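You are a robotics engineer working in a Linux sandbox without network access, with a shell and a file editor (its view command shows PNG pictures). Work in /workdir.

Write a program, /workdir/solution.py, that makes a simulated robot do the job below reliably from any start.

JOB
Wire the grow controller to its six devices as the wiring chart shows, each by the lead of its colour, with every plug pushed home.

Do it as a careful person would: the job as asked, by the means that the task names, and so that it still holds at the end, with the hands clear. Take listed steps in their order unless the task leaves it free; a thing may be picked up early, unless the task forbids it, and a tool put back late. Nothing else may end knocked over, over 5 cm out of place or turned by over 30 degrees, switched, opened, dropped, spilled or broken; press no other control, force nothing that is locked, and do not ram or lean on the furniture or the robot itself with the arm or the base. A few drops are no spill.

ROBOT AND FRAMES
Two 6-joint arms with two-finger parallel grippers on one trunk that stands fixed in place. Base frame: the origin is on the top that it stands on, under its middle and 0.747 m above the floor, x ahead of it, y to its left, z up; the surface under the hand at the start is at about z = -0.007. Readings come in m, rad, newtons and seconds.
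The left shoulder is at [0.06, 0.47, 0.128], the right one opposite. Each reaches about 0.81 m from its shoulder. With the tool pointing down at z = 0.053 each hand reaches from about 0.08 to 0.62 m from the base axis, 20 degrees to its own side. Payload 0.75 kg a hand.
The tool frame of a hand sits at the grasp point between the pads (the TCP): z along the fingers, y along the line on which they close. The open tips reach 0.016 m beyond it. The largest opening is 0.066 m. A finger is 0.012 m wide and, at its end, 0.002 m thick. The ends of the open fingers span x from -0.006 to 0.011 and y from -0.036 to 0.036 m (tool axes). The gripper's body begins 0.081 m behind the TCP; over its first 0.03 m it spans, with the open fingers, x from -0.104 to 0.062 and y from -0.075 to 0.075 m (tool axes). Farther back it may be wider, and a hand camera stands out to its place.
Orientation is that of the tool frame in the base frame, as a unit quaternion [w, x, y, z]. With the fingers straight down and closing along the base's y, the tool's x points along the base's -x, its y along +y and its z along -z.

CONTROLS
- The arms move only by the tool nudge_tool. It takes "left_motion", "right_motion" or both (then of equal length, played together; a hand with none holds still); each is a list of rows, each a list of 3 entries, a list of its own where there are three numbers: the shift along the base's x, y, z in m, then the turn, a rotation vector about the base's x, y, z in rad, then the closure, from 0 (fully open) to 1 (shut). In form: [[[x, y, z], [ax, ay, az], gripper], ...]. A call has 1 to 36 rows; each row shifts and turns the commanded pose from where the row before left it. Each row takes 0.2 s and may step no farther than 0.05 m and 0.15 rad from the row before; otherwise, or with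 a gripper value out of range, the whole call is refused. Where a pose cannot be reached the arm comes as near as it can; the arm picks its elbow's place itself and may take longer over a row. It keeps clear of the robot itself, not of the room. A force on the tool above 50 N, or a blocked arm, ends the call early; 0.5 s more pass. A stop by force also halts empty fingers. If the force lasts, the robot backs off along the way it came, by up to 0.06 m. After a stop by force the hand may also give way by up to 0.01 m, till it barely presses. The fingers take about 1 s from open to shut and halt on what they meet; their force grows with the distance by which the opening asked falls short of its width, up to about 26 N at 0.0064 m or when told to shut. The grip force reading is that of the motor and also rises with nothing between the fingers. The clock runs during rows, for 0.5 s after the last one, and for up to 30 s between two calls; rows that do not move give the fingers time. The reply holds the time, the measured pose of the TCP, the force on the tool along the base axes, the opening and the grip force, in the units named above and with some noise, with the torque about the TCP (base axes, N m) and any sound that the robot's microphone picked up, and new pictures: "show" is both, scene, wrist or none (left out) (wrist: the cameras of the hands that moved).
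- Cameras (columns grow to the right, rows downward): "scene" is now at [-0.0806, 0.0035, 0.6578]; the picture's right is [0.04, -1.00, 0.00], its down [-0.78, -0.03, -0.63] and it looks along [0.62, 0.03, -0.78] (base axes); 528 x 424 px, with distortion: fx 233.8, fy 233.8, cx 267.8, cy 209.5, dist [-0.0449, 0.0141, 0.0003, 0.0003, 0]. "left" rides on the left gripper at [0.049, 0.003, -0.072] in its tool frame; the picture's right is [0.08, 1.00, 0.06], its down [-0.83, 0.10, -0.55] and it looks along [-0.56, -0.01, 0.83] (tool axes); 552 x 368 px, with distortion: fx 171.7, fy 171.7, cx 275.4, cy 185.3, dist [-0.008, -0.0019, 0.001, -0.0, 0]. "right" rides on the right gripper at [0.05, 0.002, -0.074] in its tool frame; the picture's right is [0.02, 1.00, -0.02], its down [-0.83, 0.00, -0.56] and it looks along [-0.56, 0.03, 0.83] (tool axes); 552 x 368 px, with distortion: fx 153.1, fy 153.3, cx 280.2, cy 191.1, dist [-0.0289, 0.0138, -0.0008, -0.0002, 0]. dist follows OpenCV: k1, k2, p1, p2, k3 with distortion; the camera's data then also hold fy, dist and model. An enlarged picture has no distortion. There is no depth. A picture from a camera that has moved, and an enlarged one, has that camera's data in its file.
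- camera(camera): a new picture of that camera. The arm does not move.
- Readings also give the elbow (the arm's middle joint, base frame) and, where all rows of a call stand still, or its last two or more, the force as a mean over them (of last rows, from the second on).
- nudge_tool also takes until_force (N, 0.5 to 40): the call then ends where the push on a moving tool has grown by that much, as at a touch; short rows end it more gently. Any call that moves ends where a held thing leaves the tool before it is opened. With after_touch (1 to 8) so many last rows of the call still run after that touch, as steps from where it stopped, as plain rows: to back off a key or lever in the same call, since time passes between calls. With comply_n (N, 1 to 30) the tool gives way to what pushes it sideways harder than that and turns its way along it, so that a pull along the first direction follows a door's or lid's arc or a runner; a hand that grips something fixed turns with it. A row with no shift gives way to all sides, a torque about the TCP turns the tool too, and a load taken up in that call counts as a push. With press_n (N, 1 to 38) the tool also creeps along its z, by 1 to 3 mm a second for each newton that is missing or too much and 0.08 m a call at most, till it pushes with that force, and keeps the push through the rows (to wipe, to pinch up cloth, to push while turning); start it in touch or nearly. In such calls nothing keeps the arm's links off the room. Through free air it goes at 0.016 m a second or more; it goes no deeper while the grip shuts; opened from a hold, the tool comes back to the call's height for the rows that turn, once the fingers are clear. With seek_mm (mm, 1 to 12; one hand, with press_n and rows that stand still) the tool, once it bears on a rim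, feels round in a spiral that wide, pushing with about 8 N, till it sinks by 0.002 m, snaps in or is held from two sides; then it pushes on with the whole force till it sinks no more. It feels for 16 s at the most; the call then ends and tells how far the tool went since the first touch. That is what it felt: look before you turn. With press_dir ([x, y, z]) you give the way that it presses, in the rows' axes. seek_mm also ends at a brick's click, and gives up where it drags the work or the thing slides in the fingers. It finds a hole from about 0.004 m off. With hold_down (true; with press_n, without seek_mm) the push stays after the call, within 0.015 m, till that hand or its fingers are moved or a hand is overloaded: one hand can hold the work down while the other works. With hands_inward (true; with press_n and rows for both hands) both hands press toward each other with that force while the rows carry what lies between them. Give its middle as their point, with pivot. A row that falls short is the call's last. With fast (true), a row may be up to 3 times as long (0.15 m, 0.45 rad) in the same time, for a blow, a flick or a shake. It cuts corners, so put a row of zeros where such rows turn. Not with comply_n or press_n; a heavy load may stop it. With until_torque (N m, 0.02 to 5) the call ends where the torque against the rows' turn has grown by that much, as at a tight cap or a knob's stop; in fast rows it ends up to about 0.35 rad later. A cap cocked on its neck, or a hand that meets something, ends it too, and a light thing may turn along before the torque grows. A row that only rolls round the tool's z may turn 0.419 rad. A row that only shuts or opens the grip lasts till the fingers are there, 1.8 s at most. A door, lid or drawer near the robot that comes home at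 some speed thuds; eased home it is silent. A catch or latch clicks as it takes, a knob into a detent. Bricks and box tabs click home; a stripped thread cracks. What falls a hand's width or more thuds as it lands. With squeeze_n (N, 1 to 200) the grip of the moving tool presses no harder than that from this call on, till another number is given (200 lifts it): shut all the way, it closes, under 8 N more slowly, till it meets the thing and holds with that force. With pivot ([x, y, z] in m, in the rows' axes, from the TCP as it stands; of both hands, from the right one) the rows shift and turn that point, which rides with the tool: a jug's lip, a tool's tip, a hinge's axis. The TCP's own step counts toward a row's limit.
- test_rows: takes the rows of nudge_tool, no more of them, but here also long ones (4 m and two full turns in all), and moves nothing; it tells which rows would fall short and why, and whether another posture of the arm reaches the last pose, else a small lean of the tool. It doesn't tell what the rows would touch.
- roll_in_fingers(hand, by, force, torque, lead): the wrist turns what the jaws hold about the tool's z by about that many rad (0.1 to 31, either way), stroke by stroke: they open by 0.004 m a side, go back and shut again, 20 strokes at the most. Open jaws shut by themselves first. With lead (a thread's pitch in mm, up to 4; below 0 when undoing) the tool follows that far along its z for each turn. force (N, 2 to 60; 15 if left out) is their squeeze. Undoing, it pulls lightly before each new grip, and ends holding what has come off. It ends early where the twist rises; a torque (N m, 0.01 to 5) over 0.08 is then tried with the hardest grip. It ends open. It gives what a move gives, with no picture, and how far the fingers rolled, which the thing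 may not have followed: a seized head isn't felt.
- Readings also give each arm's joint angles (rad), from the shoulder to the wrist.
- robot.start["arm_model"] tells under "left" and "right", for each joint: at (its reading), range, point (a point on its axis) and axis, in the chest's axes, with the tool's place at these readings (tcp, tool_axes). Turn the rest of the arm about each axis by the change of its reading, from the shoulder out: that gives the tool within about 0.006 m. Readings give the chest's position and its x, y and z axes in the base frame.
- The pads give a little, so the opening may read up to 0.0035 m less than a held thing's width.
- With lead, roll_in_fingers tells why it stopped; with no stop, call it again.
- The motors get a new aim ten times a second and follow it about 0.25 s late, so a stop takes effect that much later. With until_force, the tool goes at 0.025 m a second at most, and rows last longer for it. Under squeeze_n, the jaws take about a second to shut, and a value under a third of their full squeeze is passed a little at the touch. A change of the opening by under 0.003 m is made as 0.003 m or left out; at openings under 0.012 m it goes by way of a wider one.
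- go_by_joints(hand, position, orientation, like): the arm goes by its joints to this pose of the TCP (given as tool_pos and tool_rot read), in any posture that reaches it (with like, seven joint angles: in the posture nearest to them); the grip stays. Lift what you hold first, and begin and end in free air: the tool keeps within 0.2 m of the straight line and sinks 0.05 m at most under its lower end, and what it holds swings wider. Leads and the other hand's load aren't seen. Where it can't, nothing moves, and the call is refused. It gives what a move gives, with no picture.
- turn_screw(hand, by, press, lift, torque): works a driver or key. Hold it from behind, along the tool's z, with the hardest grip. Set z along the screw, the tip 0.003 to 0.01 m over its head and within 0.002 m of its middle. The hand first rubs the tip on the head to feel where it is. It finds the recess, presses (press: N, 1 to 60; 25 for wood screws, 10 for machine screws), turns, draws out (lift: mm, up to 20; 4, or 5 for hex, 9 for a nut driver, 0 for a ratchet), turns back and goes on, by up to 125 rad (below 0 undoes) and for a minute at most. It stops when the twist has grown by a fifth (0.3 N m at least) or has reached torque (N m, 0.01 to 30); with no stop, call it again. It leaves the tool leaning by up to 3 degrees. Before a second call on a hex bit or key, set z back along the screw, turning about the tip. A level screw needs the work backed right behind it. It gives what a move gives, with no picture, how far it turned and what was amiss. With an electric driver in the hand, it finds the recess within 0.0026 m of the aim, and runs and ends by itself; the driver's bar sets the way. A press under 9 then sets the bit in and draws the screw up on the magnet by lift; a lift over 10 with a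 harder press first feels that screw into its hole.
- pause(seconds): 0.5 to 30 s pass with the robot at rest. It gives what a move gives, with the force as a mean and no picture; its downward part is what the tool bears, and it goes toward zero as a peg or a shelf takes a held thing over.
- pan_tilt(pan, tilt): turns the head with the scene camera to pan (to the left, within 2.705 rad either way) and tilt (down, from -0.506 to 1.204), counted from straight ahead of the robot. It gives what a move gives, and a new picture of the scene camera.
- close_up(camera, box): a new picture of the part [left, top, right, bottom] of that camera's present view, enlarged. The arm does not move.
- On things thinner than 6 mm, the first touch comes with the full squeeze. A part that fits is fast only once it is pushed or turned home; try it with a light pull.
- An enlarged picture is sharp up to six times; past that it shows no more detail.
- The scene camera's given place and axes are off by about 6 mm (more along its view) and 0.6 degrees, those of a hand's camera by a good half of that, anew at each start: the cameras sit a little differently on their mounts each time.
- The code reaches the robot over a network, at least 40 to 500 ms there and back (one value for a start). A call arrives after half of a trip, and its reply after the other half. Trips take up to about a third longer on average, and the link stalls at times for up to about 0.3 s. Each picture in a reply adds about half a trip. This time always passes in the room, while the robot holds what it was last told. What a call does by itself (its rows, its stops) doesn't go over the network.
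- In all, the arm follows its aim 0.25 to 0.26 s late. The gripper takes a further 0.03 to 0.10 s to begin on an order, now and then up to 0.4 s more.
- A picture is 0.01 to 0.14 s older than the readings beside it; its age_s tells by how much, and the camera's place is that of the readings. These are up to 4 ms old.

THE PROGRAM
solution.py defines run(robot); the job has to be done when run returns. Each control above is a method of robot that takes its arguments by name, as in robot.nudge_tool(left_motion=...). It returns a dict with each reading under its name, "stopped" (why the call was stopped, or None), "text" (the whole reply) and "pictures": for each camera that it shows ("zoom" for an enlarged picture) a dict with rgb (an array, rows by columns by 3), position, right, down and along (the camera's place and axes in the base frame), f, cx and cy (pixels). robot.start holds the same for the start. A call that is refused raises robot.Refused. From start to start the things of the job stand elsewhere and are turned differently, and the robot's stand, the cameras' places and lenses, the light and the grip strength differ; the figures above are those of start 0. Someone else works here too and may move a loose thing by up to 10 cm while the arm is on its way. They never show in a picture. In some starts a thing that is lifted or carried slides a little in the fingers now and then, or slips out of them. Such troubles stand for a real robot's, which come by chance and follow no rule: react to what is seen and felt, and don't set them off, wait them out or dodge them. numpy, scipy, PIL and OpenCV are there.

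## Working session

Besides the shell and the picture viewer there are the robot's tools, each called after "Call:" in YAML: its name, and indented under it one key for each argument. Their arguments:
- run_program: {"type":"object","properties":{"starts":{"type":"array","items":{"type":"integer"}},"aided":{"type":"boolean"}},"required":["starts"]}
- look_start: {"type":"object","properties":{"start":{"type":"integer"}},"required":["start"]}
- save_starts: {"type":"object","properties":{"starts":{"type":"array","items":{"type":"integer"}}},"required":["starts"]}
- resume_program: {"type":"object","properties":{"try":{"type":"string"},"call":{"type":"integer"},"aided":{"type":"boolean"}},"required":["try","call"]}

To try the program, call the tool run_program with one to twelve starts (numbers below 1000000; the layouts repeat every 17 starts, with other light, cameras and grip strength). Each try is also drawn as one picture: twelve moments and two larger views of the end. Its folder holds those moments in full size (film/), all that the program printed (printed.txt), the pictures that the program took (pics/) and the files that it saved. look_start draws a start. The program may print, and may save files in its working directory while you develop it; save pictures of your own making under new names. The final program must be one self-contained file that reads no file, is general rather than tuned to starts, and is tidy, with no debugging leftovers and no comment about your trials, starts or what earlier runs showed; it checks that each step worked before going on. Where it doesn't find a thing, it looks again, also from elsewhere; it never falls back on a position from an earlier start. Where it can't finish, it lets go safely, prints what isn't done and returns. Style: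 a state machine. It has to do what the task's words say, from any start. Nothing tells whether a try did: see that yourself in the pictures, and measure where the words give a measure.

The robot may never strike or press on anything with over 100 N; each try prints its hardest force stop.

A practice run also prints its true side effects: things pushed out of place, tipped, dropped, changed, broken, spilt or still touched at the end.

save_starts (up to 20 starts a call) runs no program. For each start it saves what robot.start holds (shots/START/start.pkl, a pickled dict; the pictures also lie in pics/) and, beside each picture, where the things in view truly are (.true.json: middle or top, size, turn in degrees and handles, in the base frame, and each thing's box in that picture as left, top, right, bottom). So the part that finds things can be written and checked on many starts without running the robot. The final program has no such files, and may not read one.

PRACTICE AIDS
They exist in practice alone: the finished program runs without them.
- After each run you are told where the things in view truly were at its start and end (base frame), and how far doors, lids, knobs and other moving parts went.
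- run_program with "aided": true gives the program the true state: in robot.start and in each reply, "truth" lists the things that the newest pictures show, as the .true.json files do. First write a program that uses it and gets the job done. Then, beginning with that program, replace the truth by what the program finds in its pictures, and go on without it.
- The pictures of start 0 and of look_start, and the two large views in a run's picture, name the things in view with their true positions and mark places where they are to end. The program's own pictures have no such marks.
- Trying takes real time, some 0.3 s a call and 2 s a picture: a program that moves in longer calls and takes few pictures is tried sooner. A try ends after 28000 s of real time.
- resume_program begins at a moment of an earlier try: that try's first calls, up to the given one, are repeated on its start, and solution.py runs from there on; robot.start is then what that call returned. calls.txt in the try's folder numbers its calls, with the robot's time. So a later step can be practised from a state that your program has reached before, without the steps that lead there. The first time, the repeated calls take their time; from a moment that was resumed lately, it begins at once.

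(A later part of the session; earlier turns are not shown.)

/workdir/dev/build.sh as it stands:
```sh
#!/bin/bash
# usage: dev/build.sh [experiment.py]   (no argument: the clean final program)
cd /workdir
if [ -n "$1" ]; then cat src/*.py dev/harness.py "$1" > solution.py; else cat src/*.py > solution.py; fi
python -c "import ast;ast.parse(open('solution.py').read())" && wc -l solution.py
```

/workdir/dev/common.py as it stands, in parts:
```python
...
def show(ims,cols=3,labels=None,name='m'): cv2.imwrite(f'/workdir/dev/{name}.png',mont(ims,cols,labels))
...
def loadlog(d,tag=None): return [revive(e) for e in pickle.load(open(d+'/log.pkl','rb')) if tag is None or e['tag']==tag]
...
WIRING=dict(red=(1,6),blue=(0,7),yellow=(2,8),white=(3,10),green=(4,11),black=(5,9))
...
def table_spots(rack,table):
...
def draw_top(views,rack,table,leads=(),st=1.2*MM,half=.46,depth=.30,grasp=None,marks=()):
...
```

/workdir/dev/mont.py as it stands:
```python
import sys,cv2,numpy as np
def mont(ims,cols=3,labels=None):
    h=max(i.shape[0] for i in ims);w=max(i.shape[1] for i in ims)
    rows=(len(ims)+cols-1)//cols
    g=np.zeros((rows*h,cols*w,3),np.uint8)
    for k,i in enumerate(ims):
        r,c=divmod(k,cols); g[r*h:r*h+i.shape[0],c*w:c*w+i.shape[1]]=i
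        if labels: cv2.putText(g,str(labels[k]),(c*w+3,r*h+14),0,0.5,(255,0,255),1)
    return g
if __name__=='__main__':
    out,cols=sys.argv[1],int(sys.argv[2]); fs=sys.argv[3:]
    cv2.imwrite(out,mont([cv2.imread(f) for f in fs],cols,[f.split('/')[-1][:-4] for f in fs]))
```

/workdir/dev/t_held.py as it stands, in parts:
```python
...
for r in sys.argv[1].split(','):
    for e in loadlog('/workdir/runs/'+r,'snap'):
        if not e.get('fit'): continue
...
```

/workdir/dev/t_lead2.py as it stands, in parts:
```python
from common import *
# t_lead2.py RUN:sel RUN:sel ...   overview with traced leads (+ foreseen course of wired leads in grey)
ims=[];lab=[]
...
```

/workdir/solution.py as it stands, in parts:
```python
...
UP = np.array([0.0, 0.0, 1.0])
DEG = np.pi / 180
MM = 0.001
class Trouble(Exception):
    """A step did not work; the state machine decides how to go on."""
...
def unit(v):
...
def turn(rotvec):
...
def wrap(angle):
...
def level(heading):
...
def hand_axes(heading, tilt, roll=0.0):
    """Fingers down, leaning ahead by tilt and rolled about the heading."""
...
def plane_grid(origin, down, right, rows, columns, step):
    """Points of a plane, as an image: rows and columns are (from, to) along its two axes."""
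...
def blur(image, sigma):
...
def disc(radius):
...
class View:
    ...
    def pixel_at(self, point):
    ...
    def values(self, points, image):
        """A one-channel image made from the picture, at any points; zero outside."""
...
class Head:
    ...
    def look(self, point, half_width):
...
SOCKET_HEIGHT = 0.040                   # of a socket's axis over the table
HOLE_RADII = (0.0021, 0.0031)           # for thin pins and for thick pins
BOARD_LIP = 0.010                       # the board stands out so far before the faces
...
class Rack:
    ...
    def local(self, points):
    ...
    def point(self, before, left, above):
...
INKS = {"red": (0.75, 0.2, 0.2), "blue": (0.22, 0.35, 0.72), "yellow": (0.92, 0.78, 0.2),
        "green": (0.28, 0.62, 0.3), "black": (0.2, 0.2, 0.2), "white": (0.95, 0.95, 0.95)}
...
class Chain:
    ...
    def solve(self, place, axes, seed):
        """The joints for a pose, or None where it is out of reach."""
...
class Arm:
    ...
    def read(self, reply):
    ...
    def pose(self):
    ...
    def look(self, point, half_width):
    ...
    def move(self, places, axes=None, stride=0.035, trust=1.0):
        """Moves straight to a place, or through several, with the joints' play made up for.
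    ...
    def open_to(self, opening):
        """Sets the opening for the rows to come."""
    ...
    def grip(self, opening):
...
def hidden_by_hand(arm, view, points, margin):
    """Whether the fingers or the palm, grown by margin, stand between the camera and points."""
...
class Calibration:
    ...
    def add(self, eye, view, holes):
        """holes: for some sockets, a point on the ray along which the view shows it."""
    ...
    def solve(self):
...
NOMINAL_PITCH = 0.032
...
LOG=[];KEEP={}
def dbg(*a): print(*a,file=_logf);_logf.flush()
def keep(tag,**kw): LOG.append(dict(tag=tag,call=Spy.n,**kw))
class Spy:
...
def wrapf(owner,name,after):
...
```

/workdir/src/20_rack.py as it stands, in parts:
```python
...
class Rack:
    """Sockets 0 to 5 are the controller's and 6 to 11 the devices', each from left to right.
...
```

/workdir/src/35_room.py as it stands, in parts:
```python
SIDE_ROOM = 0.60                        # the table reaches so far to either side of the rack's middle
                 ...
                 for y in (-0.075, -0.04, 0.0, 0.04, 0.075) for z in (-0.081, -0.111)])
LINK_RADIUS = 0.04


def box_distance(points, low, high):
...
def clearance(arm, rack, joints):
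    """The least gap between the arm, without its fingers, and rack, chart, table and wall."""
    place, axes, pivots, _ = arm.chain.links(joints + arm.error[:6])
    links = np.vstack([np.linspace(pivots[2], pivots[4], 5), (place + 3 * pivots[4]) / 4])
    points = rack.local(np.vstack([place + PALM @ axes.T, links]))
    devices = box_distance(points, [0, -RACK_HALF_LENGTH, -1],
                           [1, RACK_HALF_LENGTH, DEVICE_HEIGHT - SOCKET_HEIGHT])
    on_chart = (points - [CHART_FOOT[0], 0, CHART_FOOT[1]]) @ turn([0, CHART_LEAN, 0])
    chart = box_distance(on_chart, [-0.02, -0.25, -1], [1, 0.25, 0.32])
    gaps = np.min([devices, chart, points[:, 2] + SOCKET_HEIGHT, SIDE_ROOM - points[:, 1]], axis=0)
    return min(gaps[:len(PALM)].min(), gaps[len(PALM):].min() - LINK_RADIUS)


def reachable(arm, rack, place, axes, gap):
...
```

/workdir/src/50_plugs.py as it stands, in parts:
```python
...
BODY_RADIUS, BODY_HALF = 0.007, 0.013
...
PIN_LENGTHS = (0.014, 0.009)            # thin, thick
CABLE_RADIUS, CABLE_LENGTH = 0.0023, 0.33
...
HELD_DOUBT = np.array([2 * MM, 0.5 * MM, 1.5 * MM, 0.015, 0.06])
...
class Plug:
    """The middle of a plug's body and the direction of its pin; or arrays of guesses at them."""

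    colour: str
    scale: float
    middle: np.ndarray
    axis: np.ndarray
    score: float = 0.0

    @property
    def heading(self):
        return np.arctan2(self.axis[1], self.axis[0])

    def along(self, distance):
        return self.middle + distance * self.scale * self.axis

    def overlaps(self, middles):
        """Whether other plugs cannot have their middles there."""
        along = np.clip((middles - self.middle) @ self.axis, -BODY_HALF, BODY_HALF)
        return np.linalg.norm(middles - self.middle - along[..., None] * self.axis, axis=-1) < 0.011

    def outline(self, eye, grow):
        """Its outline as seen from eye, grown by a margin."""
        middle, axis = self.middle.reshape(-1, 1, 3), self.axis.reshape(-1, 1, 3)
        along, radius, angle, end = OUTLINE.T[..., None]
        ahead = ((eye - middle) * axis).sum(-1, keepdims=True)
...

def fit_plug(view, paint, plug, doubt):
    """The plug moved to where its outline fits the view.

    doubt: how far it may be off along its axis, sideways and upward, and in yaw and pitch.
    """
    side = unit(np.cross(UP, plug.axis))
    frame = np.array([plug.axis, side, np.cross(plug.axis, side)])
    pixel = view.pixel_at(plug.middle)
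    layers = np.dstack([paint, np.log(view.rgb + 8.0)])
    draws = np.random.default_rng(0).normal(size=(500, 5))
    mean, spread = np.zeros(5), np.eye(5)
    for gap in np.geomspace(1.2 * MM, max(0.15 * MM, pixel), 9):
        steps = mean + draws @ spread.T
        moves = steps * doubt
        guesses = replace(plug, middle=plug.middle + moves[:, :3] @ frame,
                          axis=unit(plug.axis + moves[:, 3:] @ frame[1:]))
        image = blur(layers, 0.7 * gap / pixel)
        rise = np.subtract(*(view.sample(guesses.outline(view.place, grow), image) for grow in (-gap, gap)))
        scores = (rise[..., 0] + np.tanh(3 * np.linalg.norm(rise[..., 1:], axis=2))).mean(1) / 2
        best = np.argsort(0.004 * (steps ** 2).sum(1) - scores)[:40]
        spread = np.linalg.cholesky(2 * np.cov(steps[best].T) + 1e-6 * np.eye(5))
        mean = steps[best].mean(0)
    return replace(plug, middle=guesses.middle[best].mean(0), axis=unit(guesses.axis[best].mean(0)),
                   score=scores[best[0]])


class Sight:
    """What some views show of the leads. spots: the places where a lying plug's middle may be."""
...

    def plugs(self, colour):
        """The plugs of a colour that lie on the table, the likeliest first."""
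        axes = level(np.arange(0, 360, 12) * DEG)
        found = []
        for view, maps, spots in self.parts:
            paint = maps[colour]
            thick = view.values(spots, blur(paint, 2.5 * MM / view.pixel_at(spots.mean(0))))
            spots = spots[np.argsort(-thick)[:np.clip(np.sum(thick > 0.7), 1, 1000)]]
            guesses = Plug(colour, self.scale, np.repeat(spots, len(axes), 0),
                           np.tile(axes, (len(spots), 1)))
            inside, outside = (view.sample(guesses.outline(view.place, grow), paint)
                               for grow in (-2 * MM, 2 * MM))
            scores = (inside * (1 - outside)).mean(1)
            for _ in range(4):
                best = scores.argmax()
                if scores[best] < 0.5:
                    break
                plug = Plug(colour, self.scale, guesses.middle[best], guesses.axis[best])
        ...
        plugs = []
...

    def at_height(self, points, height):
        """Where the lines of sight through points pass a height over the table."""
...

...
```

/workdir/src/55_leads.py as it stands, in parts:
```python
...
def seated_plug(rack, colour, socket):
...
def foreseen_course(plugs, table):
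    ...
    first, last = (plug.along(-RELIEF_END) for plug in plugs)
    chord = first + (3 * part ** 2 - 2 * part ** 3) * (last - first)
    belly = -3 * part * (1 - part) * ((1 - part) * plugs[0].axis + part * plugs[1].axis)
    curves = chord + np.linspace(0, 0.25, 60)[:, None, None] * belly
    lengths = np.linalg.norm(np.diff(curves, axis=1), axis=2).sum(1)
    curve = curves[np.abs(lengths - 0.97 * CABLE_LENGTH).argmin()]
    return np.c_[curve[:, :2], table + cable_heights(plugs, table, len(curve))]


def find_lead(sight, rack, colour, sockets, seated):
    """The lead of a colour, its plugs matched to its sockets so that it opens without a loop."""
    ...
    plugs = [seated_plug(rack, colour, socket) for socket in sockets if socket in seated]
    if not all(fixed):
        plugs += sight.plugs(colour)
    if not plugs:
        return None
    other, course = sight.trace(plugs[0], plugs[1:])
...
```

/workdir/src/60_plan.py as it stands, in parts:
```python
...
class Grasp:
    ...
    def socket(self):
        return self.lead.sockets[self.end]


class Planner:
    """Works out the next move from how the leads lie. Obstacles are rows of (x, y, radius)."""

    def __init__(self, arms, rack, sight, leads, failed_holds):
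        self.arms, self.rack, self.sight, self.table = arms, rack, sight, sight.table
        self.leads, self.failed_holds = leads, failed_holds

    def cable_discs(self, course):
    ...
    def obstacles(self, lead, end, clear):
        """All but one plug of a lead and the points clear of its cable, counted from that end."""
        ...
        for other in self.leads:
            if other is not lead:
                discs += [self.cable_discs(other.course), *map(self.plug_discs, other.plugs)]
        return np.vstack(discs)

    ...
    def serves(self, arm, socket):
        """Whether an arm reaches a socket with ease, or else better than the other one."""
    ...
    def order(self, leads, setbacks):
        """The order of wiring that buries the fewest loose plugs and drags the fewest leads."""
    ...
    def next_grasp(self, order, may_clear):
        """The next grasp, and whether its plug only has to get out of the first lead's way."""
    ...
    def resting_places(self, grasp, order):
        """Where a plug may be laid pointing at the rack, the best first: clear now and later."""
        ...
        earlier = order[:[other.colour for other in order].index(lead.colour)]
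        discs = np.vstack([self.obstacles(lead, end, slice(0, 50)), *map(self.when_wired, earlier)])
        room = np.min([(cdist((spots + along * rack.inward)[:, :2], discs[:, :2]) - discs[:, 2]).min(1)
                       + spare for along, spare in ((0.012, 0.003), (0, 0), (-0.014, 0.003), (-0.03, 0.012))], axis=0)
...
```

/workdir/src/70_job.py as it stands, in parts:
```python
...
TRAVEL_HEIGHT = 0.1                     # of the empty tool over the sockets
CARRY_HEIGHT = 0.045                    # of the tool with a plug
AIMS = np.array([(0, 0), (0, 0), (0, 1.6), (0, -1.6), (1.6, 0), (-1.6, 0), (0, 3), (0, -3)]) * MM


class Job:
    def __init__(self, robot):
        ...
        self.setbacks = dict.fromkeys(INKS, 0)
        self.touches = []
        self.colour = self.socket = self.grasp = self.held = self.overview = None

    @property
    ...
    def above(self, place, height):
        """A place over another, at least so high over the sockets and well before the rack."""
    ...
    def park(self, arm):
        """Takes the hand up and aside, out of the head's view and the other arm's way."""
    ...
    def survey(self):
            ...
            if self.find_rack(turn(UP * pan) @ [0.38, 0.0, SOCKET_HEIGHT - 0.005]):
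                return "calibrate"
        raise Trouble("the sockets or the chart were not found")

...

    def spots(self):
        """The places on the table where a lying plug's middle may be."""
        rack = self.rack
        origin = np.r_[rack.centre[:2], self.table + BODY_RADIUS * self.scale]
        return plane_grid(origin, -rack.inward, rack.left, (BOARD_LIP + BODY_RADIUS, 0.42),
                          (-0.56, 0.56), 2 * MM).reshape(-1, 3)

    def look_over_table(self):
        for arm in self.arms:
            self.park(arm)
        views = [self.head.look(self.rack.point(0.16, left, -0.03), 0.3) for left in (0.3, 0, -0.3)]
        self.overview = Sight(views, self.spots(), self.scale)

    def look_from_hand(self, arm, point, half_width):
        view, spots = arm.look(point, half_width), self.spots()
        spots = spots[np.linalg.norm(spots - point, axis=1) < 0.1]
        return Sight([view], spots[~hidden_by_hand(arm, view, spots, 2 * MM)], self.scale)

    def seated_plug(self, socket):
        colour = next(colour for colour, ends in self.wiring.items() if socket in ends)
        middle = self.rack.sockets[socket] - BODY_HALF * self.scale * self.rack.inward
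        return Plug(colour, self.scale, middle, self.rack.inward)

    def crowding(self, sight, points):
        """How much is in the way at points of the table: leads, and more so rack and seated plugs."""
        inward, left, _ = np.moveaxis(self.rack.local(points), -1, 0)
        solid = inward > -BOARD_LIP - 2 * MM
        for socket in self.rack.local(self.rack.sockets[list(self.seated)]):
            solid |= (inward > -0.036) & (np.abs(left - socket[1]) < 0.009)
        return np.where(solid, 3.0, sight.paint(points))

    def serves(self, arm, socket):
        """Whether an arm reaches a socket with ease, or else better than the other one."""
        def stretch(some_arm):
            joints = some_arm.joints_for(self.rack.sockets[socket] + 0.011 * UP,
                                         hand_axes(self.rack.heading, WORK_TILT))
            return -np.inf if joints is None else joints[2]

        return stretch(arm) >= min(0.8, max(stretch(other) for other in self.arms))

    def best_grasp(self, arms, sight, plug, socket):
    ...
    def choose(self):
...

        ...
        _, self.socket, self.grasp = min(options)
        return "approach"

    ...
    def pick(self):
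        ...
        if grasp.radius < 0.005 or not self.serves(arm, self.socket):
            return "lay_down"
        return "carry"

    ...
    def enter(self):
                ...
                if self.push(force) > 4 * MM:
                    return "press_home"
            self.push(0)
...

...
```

View /workdir/dev/m.png

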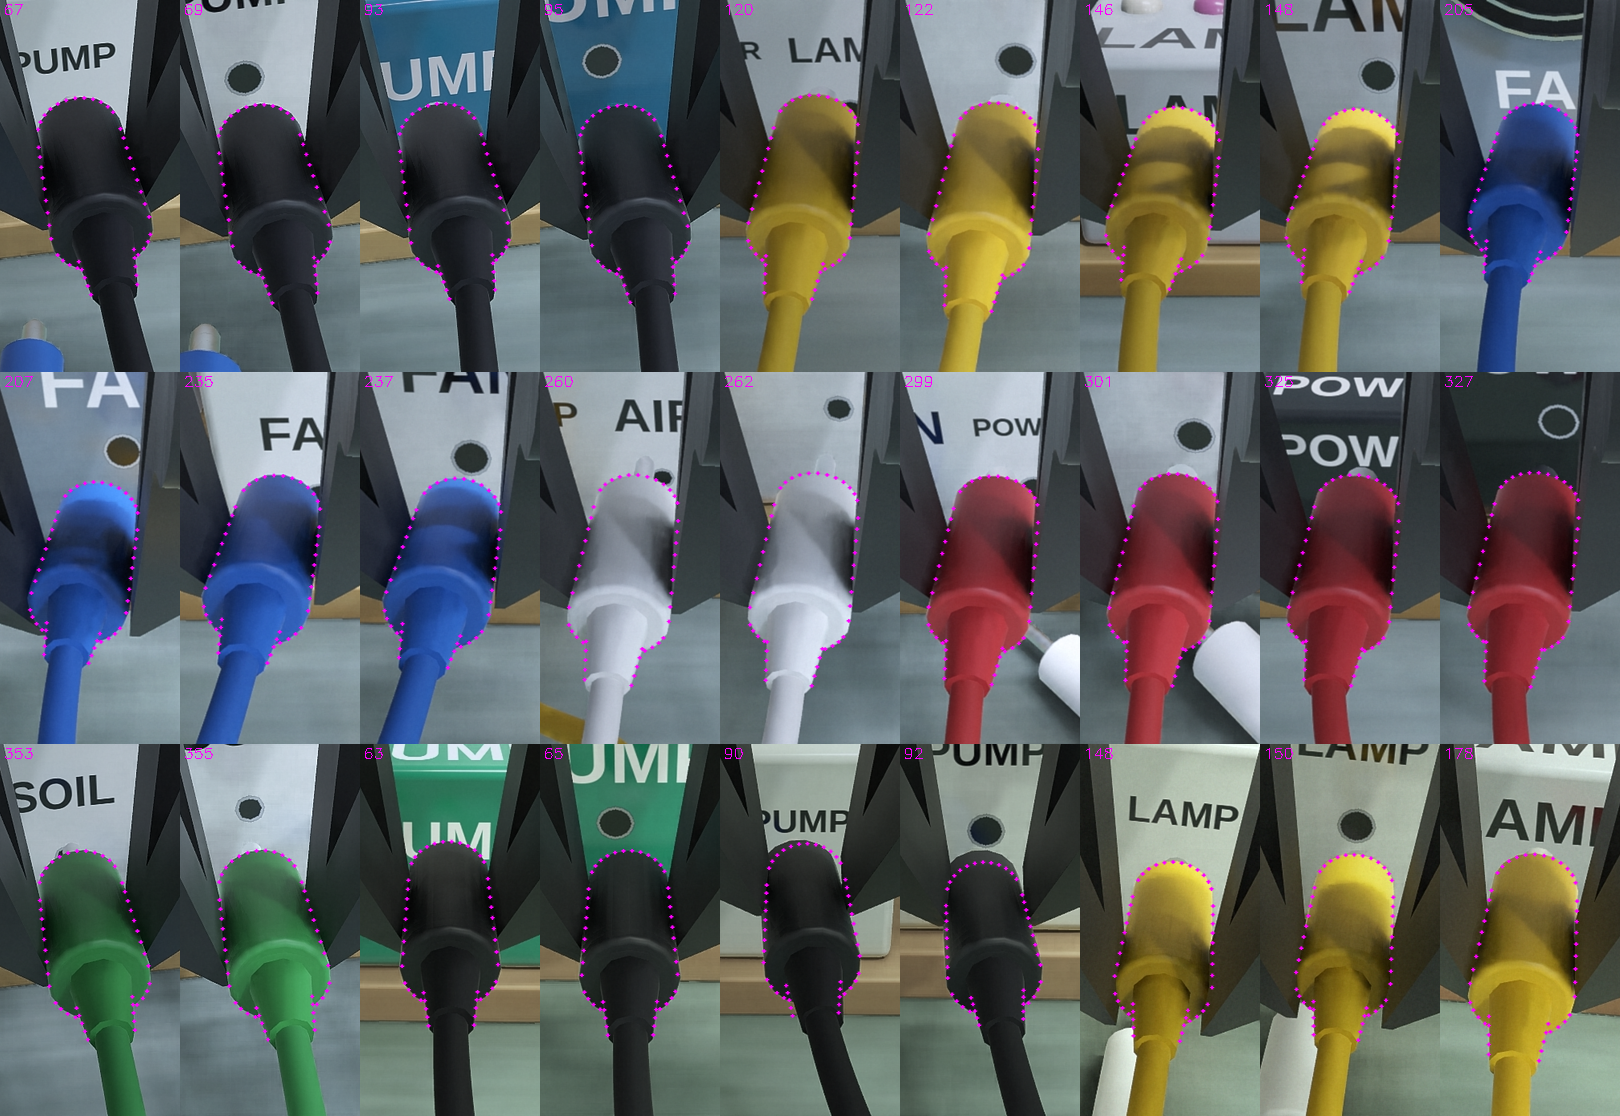

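```bash
cd /workdir && python - <<'EOF'
import re
s=open('src/70_job.py').read()
head=s[:s.index('    def spots(self):')].rstrip()+'\n\n'
head=head.replace('''CARRY_HEIGHT = 0.045                    # of the tool with a plug
''','''CARRY_HEIGHT = 0.045                    # of the tool with a plug
HOVER_HEIGHT = 0.05                     # over a grasp, for the last look
MAX_SETBACKS = 9                        # for one lead
''')
head=head.replace('''        self.touches = []
        self.colour = self.socket = self.grasp = self.held = self.overview = None
''','''        self.clearings = dict.fromkeys(INKS, 0)
        self.touches, self.failed_holds = [], []
        self.planner = self.order = self.grasp = self.held = None
        self.only_clearing = False
        self.ways_out = []
''')
head=head.replace('''    @property
    def scale(self):
        return self.rack.pitch / NOMINAL_PITCH

''','''    @property
    def arm(self):
        return self.grasp.arm

    @property
    def colour(self):
        return self.grasp.lead.colour

''')
tail='''    def spots(self):
        """The places on the table where a lying plug's middle may be."""
        rack = self.rack
        origin = np.r_[rack.centre[:2], self.table + BODY_RADIUS * rack.scale]
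        return plane_grid(origin, -rack.inward, rack.left, (BOARD_LIP + BODY_RADIUS, 0.42),
                          (-0.56, 0.56), 2 * MM).reshape(-1, 3)

    def look_over_table(self):
        for arm in self.arms:
            self.park(arm)
        views = [self.head.look(self.rack.point(0.18, left, -0.03), 0.33) for left in (0.3, 0, -0.3)]
        return Sight(views, self.spots(), self.rack.scale)

    def look_from_hand(self, arm, point, half_width):
        view, spots = arm.look(point, half_width), self.spots()
        spots = spots[np.linalg.norm((spots - point)[:, :2], axis=1) < 0.1]
        return Sight([view], spots[~hidden_by_hand(arm, view, spots, 2 * MM)], self.rack.scale)

    def inspect(self, sight):
        """Forgets the plugs that are no longer in their sockets."""
        for colour, sockets in self.wiring.items():
            for socket in self.seated.intersection(sockets):
                plug = seated_plug(self.rack, colour, socket)
                spine = np.linspace(plug.along(0.005), plug.along(-0.03), 20)
                if sight.paint(spine, colour).mean() < 0.4:
                    self.seated.remove(socket)

    def choose(self):
        """Sees how all leads lie, and plans the next grasp."""
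        self.grasp = None
        sight = self.look_over_table()
        self.inspect(sight)
        leads = [find_lead(sight, self.rack, colour, sockets, self.seated)
                 for colour, sockets in self.wiring.items()]
        leads = [lead for lead in leads if lead]
        to_do = [lead for lead in leads if lead.loose_ends and self.setbacks[lead.colour] < MAX_SETBACKS]
        if not to_do:
            return "finish"
        self.planner = Planner(self.arms, self.rack, sight, leads, self.failed_holds)
        self.order = self.planner.order(to_do, self.setbacks)
        colour = self.order[0].colour
        self.grasp, self.only_clearing = self.planner.next_grasp(self.order, self.clearings[colour] < 4)
        if self.grasp is None:
            self.setbacks[colour] += 3
            raise Trouble(f"the {colour} lead is out of reach")
        self.clearings[colour] += self.only_clearing
        return "approach"

    def approach(self):
        """Looks at the lead from close by, as it may have been moved, and sets the grasp right."""
        grasp, arm = self.grasp, self.arm
        arm.open_to(0.04)
        hover = grasp.place + HOVER_HEIGHT * UP
        arm.move([self.above(hover, TRAVEL_HEIGHT), hover], grasp.axes)
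        sight = self.look_from_hand(arm, grasp.hold, 0.7)
        if grasp.draw is None:
            plug = sight.find_again(grasp.plug)
            self.grasp = plug and grasp.following(plug)
        else:
            shift = sight.cable_shift(grasp.lead, grasp.hold)
            self.grasp = None if shift is None else replace(grasp, place=grasp.place + shift)
        if self.grasp is None:
            self.grasp = grasp
            raise Trouble(f"the {self.colour} lead is not where it was seen")
        return "pick" if grasp.draw is None else "draw"

    def close_on(self, width):
        """Sets the fingers on the table and shuts them; checks that they hold a thing so wide."""
        grasp, arm = self.grasp, self.arm
        arm.open_to(grasp.opening)
        arm.move(grasp.place + 0.035 * UP, grasp.axes, stride=0.01)
        arm.move(grasp.place + 0.017 * UP, grasp.axes, stride=0.005)
        sink = 3 * MM if self.touches else 6 * MM
        arm.move(grasp.place - sink * UP, grasp.axes, stride=0.005, trust=0)
        touch = self.table + arm.pose[0][2] - grasp.place[2]
        arm.grip(0)
        if not max(width - 3.5 * MM, MM) < arm.opening < width:
            raise Trouble(f"the fingers did not get the {self.colour} lead alone")
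        self.touches.append(touch)

    def draw(self):
        """Pulls a plug by its cable to where the fingers can get at it."""
        self.close_on(2 * CABLE_RADIUS + MM)
        start = self.arm.pose[0] + 8 * MM * UP
        self.arm.move([start, start + self.grasp.draw], self.grasp.axes, stride=0.012)
        self.setbacks[self.colour] += 1
        return "let_go"

    def pick(self):
        grasp, arm = self.grasp, self.arm
        self.close_on(2 * BODY_RADIUS * self.rack.scale)
        place, axes = arm.pose
        self.held = replace(grasp.plug, middle=(grasp.plug.middle - place) @ axes * [1, 0, 1],
                            axis=unit(grasp.plug.axis @ axes * [1, 0, 1]))
        self.ways_out = ["put_back", "back_off"]
        arm.move([place + 0.03 * UP, self.above(place, CARRY_HEIGHT)], grasp.axes, stride=0.02)
        fit = self.planner.serves(arm, grasp.socket) and self.held.axis[0] < 0
        return "carry" if fit and not self.only_clearing else "lay_down"

    def see_held(self):
        """Measures how the plug sits in the fingers."""
        arm = self.arm
        if arm.opening < BODY_RADIUS:
            raise Trouble(f"the {self.colour} plug has slipped out")
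        sight = self.look_from_hand(arm, arm.pose[0] + arm.pose[1] @ self.held.middle, 0.42)
        view, maps, _ = sight.parts[0]
        place, axes = arm.pose
        plug = replace(self.held, middle=place + axes @ self.held.middle, axis=axes @ self.held.axis)
        plug = fit_plug(view, maps[self.colour], plug, HELD_DOUBT)
        self.held = replace(plug, middle=(plug.middle - place) @ axes, axis=plug.axis @ axes)
        return view

    @property
    def pin_length(self):
        return PIN_LENGTHS[HOLE_RADII.index(self.calibration.radii[self.grasp.socket])] * self.rack.scale

    def tip_in_hand(self):
        return self.held.along(BODY_HALF) + self.pin_length * self.held.axis

    def tip(self):
        place, axes = self.arm.pose
        return place + axes @ self.tip_in_hand()

    def tip_from_socket(self):
        return (self.tip() - self.rack.sockets[self.grasp.socket]) @ self.rack.axes

    def level_hold(self):
        """The hand's axes that hold the plug level and point it at the rack."""
        return hand_axes(self.rack.heading, np.arctan2(self.held.axis[2], -self.held.axis[0]))

    def move_tip(self, offsets, **options):
        """Takes the plug's tip through places (inward, left, up) of its socket."""
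        axes = self.level_hold()
        places = self.rack.sockets[self.grasp.socket] + np.array(offsets) @ self.rack.axes.T
        self.arm.move(places - axes @ self.tip_in_hand(), axes, **options)

    def carry(self):
        self.move_tip([(-0.035, 0, 0.03)], stride=0.025)
        self.see_held()
        self.move_tip([(-0.028, 0, 0), (-0.014, 0, 0)], stride=0.007)
        view = self.see_held()
        self.calibration.sight(self.arm, view, 4 * MM, [self.grasp.socket])
        self.calibration.solve()
        return "enter"

    def push(self, force):
        """Pushes the plug along the socket; tells how deep its pin is in."""
        self.arm.push(self.tip(), self.rack.inward, force)
        return self.tip_from_socket()[0]

    def enter(self):
        """Runs the pin into the socket's mouth, trying round it if it stays on the rim."""
        for aim in AIMS:
            for trust in (1.0, 0.5, 0.5):
                self.move_tip([(-0.016, *aim), (-0.004, *aim)], stride=0.003, trust=trust)
                if np.linalg.norm(self.tip_from_socket()[1:] - aim) < 0.7 * MM:
                    break
            self.arm.snaps = 0
            self.move_tip([(-0.012, *aim), (0.003, *aim)], stride=0.003, trust=0)
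            for force in (2, 4, 6, 8):
                if self.push(force) > 4 * MM:
                    return "press_home"
            self.push(0)
        raise Trouble(f"the {self.colour} plug does not find its socket")

    def press_home(self):
        for force in range(6, 34, 2):
            self.push(force)
            if self.arm.snaps:
                self.push(force + 2)
                self.push(0)
                self.seated.add(self.grasp.socket)
                return "let_go"
        raise Trouble(f"the {self.colour} plug does not go home")

    def let_go(self):
        self.held = None
        self.arm.grip(max(self.arm.opening + 0.01, 0.014))
        return "choose"

    def lay_down(self):
        """Lays the plug on a clear patch, pointing at the rack, where it can be taken later."""
        grasp, arm = self.grasp, self.arm
        axes = turn(UP * (self.rack.heading - grasp.plug.heading)) @ grasp.axes
        for spot in self.planner.resting_places(grasp, self.order)[:1500]:
            place = spot - axes @ self.held.middle
            if reachable(arm, self.rack, place, axes, 0.01):
                arm.move([self.above(place, CARRY_HEIGHT), place + 0.015 * UP], axes, stride=0.02)
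                arm.move(place - MM * UP, axes, stride=0.005, trust=0)
                return "let_go"
        raise Trouble(f"there is no room to lay the {self.colour} plug down")

    def back_off(self):
        place = self.arm.pose[0] - 0.02 * self.rack.inward
        self.arm.move([place, self.above(place, CARRY_HEIGHT)], stride=0.01)
        return "lay_down"

    def put_back(self):
        place = self.grasp.place + 2 * MM * UP
        self.arm.move([self.above(place, CARRY_HEIGHT), place], self.grasp.axes, stride=0.015, trust=0)
        return "let_go"

    def recover(self):
        """Counts a setback, and gets the hand empty in the gentlest way that is left."""
        if self.grasp is None:
            return "choose" if self.wiring else "finish"
        self.setbacks[self.colour] += 1
        self.failed_holds.append(self.grasp.hold)
        if self.held and self.arm.opening > BODY_RADIUS and self.ways_out:
            return self.ways_out.pop()
        return "let_go"

    def finish(self):
        for colour, sockets in self.wiring.items():
            if not self.seated.issuperset(sockets):
                print(f"Not done: the {colour} lead")
        return None


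def run(robot):
    job, state = Job(robot), "survey"
    while state:
        try:
            state = getattr(job, state)()
        except Trouble as trouble:
            print(trouble)
            state = "recover"
'''
open('src/70_job.py','w').write(head+tail)

s=open('src/50_plugs.py').read()
s=s.replace('''    def plugs(self, colour):
        """The plugs of a colour that lie on the table, the likeliest first."""
        axes = level(np.arange(0, 360, 12) * DEG)
        found = []
        for view, maps, spots in self.parts:
            paint = maps[colour]
            thick = view.values(spots, blur(paint, 2.5 * MM / view.pixel_at(spots.mean(0))))
''','''    def plugs(self, colour):
        """The plugs of a colour that lie on the table, the likeliest first."""
        axes = level(np.arange(0, 360, 12) * DEG)
        found = []
        for view, maps, spots in self.parts:
            pixel = view.pixel_at(spots.mean(0))
            paint = bridged(maps, colour, pixel)
            thick = view.values(spots, blur(paint, 2.5 * MM / pixel))
''')
s=s.replace('''def fit_plug(view''','''def bridged(maps, colour, pixel):
    """A colour's map, filled in where a cable of another colour runs across it."""
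    others = np.max([paint for name, paint in maps.items() if name != colour], axis=0)
    closed = cv2.morphologyEx(maps[colour], cv2.MORPH_CLOSE, disc(4 * MM / pixel))
    return np.maximum(maps[colour], np.minimum(closed, cv2.dilate(others, disc(1 + 0.5 * MM / pixel))))


def fit_plug(view''')
s=s.replace('''    def at_height(self''','''    def find_again(self, expected):
        """The plug that lies about as expected, or None."""
        near = (plug for plug in self.plugs(expected.colour) if plug.axis @ expected.axis > 0.85
                and np.linalg.norm(plug.middle - expected.middle) < 0.01)
        return next(near, None)

    def cable_shift(self, lead, point):
        """How far a lead's cable lies to the side of a point of its course, or None if it is gone."""
        piece = lead.course[np.linalg.norm(lead.course - point, axis=1) < 0.016]
        shifts = np.outer(np.linspace(-0.006, 0.006, 49), unit(np.cross(UP, piece[-1] - piece[0])))
        paint = ndimage.gaussian_filter1d(self.paint(piece + shifts[:, None], lead.colour).mean(1), 5)
        return shifts[paint.argmax()] if paint.max() > 0.4 else None

    def at_height(self''')
open('src/50_plugs.py','w').write(s)

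s=open('src/55_leads.py').read()
s=s.replace('''    if not all(fixed):
        plugs += sight.plugs(colour)
''','''    if not all(fixed):
        plugs += [plug for plug in sight.plugs(colour) if not any(
            home.overlaps(sight.at_height(plug.middle, SOCKET_HEIGHT)) for home in plugs)]
''')
s=s.replace('''    chord = first + (3 * part ** 2 - 2 * part ** 3) * (last - first)
''','''    chord = first + (3 * part ** 2 - 2 * part ** 3) * (last - first)
''').replace('0.97 * CABLE_LENGTH','0.94 * CABLE_LENGTH')
open('src/55_leads.py','w').write(s)

s=open('src/60_plan.py').read()
s=s.replace('''        return self.lead.sockets[self.end]

''','''        return self.lead.sockets[self.end]

    def following(self, plug):
        """The same grasp for the plug as seen from close by."""
        swing = turn(UP * (plug.heading - self.plug.heading))
        plugs = [plug if end == self.end else other for end, other in enumerate(self.lead.plugs)]
        return replace(self, lead=replace(self.lead, plugs=plugs), axes=swing @ self.axes,
                       place=plug.middle + swing @ (self.place - self.plug.middle))

''',1)
s=s.replace("            if other is not lead:\n                discs +=","            if other.colour != lead.colour:\n                discs +=")
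s=s.replace('''        discs = np.vstack([self.obstacles(lead, end, slice(0, 50)), *map(self.when_wired, earlier)])
''','''        stand = [(0, 0, POLE_RADIUS)] + [(*arm.chain.point[0, :2], FOOT_RADIUS) for arm in self.arms]
        discs = np.vstack([self.obstacles(lead, end, slice(0, 50)), stand, *map(self.when_wired, earlier)])
''')
open('src/60_plan.py','w').write(s)

s=open('src/35_room.py').read()
s=s.replace('LINK_RADIUS = 0.04\n','''LINK_RADIUS = 0.04
POLE_RADIUS, FOOT_RADIUS = 0.055, 0.16  # of the head's pole and of an arm's foot
''')
s=s.replace('''    gaps = np.min([devices, chart, points[:, 2] + SOCKET_HEIGHT, SIDE_ROOM - points[:, 1]], axis=0)
''','''    pole = np.linalg.norm((points - rack.local(np.zeros(3)))[:, :2], axis=1) - POLE_RADIUS
    gaps = np.min([devices, chart, pole, points[:, 2] + SOCKET_HEIGHT, SIDE_ROOM - points[:, 1]], axis=0)
''').replace("and rack, chart, table and wall.","and what stands round it.")
open('src/35_room.py','w').write(s)
EOF
cat > dev/e_job.py <<'EOF'
# ---- instrumented job
VERBOSE=False
def f1(v): return '('+' '.join('%.1f'%x for x in np.ravel(v))+')'
def hstr(h): return 'held mid %s tilt %.1f yaw %.1f sc %.2f'%(f1(h.middle/MM),np.arctan2(h.axis[2],-h.axis[0])/DEG,h.axis[1]/DEG,h.score)
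def gstr(j):
    g=j.grasp;l=j.rack.local(g.plug.middle)/MM
    return '%s %s%d>%d (%.0f %.0f) h%.0f c%.1f%s%s | off %.0f open %.0f tilt %.0f roll %.0f sc %.2f order %s'%(g.arm.side[0].upper(),j.colour[:3],g.end,g.socket,-l[0],l[1],wrap(g.plug.heading-j.rack.heading)/DEG,g.cost,' CLEAR'*j.only_clearing,'' if g.draw is None else ' DRAW',
        (g.hold-g.plug.middle)@g.plug.axis/MM,g.opening/MM,np.arcsin(-g.axes[2,0])/DEG,np.arcsin(g.axes[2,1])/DEG,g.plug.score,','.join(l.colour[:3] for l in j.order))
def _ov(out,j): keep('overview',views=[p[0] for p in out.parts],rack=j.rack,table=j.table,seated=list(j.seated),arms=[copy.copy(a) for a in j.arms],failed=list(j.failed_holds),setbacks=dict(j.setbacks));KEEP['ov']=LOG[-1]
wrapf(Job,'look_over_table',_ov)
def _lh(out,j,arm,point,hw): keep('snap',name='%s %s'%(STATE,j.colour),view=out.parts[0][0],arm=copy.copy(arm),rack=j.rack,table=j.table,held=j.held,plug=j.grasp.plug,socket=j.grasp.socket,seated=list(j.seated),truth=[t for t in Spy.truth if j.colour in t['name']]);KEEP['snap']=LOG[-1]
wrapf(Job,'look_from_hand',_lh)
def _sh(out,j,*a):
    KEEP['snap']['fit']=j.held;dbg('   ',hstr(j.held),'w %.1f'%(j.arm.opening/MM),'tip',f1(j.tip_from_socket()/MM))
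wrapf(Job,'see_held',_sh)
wrapf(Job,'move_tip',lambda o,j,offs,**k:STATE=='enter' and dbg('    to',f1(np.array(offs[-1])/MM),'tip',f1(j.tip_from_socket()/MM)))
def _pu(o,j,f,*a):
    dbg('    push',f,'tip',f1(j.tip_from_socket()/MM),'F %.0f'%np.linalg.norm(Spy.last[j.arm.side+'_wrist_force']),'w %.1f'%(j.arm.opening/MM),'snap'*('snap' in str(Spy.last.get('heard'))))
    keep('push',force=f,pose=j.arm.pose,socket=j.grasp.socket,rack=j.rack,snaps=j.arm.snaps,tip=j.tip_from_socket())
wrapf(Job,'push',_pu)
import copy
def main(robot):
    global STATE
    job,STATE=Job(robot),'survey';troubles=0
    while STATE:
        was=STATE;n=Spy.n;before=set(job.seated)
        try: STATE=getattr(job,STATE)();x=''
        except Trouble as t: STATE='recover';x='TROUBLE %s'%str(t)[:150];troubles+=1
        if was=='choose':
            if job.planner: KEEP['ov'].update(leads=job.planner.leads,grasp=job.grasp and replace(job.grasp,arm=None))
            if before-job.seated: dbg('UNSEATED',before-job.seated)
        if STATE=='approach': x=gstr(job)
        if was=='approach' and not x: KEEP['snap']['found']=job.grasp.plug;x='moved %s sc %.2f'%(f1((job.grasp.plug.middle-KEEP['snap']['plug'].middle)@job.rack.axes/MM),job.grasp.plug.score)
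        if was in('pick','draw'): x+=' w%.1f'%(job.arm.opening/MM-14*job.rack.scale*(was=='pick'))
        if was=='pick' and job.held: x+=' touch %.1f table %.1f '%(job.touches[-1]/MM,job.table/MM)+hstr(job.held)
        if was=='lay_down' and not x: x=f1(job.rack.local(job.arm.pose[0])[:2]/MM*[-1,1]);KEEP['ov']['rest']=job.arm.pose[0]
        dbg('%d-%d %.0fs %s>%s'%(n+1,Spy.n,Spy.last['time'],was,STATE),x)
        if STATE=='approach' and (troubles>=8 or Spy.n>750): STATE='finish'
    print('seated',len(job.seated),'troubles',troubles,'calls',Spy.n)
EOF
cat > dev/sum.py <<'EOF'
import sys,re,glob
# compact digest of tries: one line per pick.  sum.py RUN.. [-a all lines, else only irregular ones]
full='-a' in sys.argv
for d in [g for a in sys.argv[1:] if a[0]!='-' for g in sorted(glob.glob('/workdir/runs/%s*'%a if '_' not in a else '/workdir/runs/'+a),key=lambda g:int(re.search(r'start(\d+)',g)[1]))]:
    lines=[''];end=''
    for l in open(d+'/log.txt'):
        l=l.rstrip();m=re.match(r'(\d+)-(\d+) (\d+)s (\w+)>(\w+) ?(.*)',l)
        if m:
            a,b,t,s0,s1,x=m.groups()
            if s0=='choose': lines.append(b+' '+x.split(' |')[0]+':')
            elif 'TROUBLE' in x: lines[-1]+=' !%s@%s %s'%(s0,b,re.sub(r'the |lead |fingers |is |it was ','',x[8:])[:26]+''.join(re.findall(r' w-?\d\S*',x)))
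            elif s0 in('pick','draw'): lines[-1]+=' '+x.split()[0]
            elif s0=='lay_down': lines[-1]+=' lay'+re.sub(r'\.\d','',x)
            elif s0 not in('approach','carry','enter','press_home','let_go','survey','calibrate','recover','finish'): lines[-1]+=' '+s0
        elif l.startswith('    to (3'): lines[-1]+='>'
        elif l.startswith('    to'): lines[-1]+='.'
        elif 'heard' in l:
            h=l.split('heard: ')[1]
            if h!='snap': lines[-1]+=' !'+h[:20]+'@'+l.split(']')[0].split('[')[1]
        elif l.startswith('    push') and l.endswith('snap'): lines[-1]+=' '+l.split()[1]+'N/'+l.split('(')[1].split()[0]+'!'*(float(l.split()[1])>18)
        elif l.startswith('calls'): end=l
        elif 'Error' in l or l.startswith('UNSEATED'): lines[-1]+=' !'+l
        elif 'STOP' in l: lines[-1]+=' !STOP'
    s=int(re.search(r'start(\d+)',d)[1]);print('==',d[14:],'L%d'%(s%17),end,'picks',len(lines)-2,'clear',sum('CLEAR' in l for l in lines),'snaps',sum('N/' in l for l in lines))
    for l in lines:
        if l and(full or '!' in l or 'DRAW' in l or l.split(':')[-1].count('>')>1): print(l[:230])
EOF
cat > dev/ov.py <<'EOF'
from common import *
# ov.py RUN:calls RUN:calls.. [mm/px]   overviews nearest to the calls (or a..b range), with the planned grasp; -t draws traced leads
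ims=[];lab=[];st=next((float(a) for a in sys.argv[1:] if a[0].isdigit() and ':' not in a),1.6)
for a in [a for a in sys.argv[1:] if ':' in a]:
    r,sel=a.split(':');r=r.replace('_','_start');L=loadlog('/workdir/runs/'+r,'overview')
    if '..' in sel: lo,hi=map(int,sel.split('..'));L=[e for e in L if lo<=e['call']<=hi]
    else: L=[min(L,key=lambda e:abs(e['call']-int(c))) for c in sel.split(',')]
    for e in L:
        ims.append(draw_top(e['views'],e['rack'],e['table'],e.get('leads',()) if '-t' in sys.argv else (),st*MM,.42,.29,e.get('grasp'),[e['rest']] if 'rest' in e else ()));lab.append('%s %d'%(r[9:],e['call']))
show(ims,max(1,int(1700/ims[0].shape[1])),lab)
EOF
cd dev && python t_lead2.py "018_start18:[8]" "018_start31:[3]" && cd .. && dev/build.sh dev/e_job.py && python -m pyflakes solution.py 2>&1 | head
```

```text
1673 solution.py
python3.13: No module named pyflakes
```

View /workdir/dev/m.png

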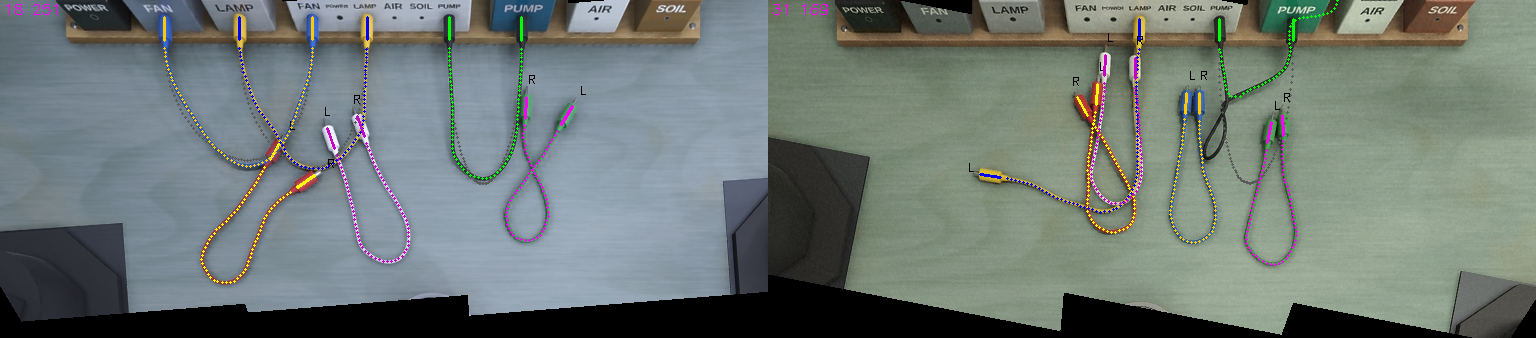

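```bash
cd /workdir && python - <<'EOF'
s=open('src/55_leads.py').read()
s=s.replace("(3 * part ** 2 - 2 * part ** 3) * (last - first)","part ** 3 * (10 - 15 * part + 6 * part ** 2) * (last - first)").replace('0.94 * CABLE_LENGTH','0.97 * CABLE_LENGTH')
open('src/55_leads.py','w').write(s)
EOF
cat > dev/lint.py <<'EOF'
import ast,sys,builtins,re,glob
src=''.join(open(f).read() for f in sorted(glob.glob('/workdir/src/*.py')));t=ast.parse(src)
defs=set();loads=set();attrs=set();sets=set()
for n in ast.walk(t):
    if isinstance(n,ast.Name): (loads if isinstance(n.ctx,ast.Load) else defs).add(n.id)
    elif isinstance(n,(ast.FunctionDef,ast.ClassDef)): defs.add(n.name)
    elif isinstance(n,ast.arg): defs.add(n.arg)
    elif isinstance(n,ast.alias): defs.add(n.asname or n.name)
    elif isinstance(n,ast.ExceptHandler) and n.name: defs.add(n.name)
    elif isinstance(n,ast.Attribute): (attrs if isinstance(n.ctx,ast.Load) else sets).add(n.attr)
print('undefined',loads-defs-set(dir(builtins)),'| self.?',set(re.findall(r'self\.(\w+)',src))-sets-defs,'| unused',{d for d in (defs|sets)-loads-attrs if d[0]!='_' and d!='run'},'| long',sum(len(l)>110 for l in src.split('\n')))
EOF
python dev/lint.py; cd dev; python - <<'EOF'
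from common import *
R={}
for r in('018_start18','018_start31'):
    for e in loadlog('/workdir/runs/'+r,'overview')[:12:2]:
        rack=Rack(e['rack'].shape);S=Sight(e['views'],table_spots(rack,e['table']),rack.scale)
        for c,ss in WIRING.items():
            for s in ss:
                p=seated_plug(rack,c,s);R.setdefault((c,s in e['seated']),[]).append(S.paint(np.linspace(p.along(.005),p.along(-.03),20),c).mean())
print({k:(round(float(min(v)),2),round(float(max(v)),2)) for k,v in sorted(R.items())})
EOF
cd ..; dev/build.sh dev/e_job.py
```

```text
undefined set() | self.? set() | unused {'let_go', 'recover', 'lay_down', 'pick', 'carry', 'put_back', 'choose', 'calibrate', 'press_home', 'back_off', 'approach', 'finish', 'enter', 'survey'} | long 1
{('black', False): (0.0, 0.05), ('black', True): (0.72, 1.0), ('blue', False): (0.0, 0.0), ('blue', True): (0.97, 1.0), ('green', False): (0.0, 0.0), ('red', False): (0.0, 0.0), ('white', False): (0.05, 0.23), ('white', True): (1.0, 1.0), ('yellow', False): (0.0, 0.06), ('yellow', True): (0.9, 1.0)}
1673 solution.py
```

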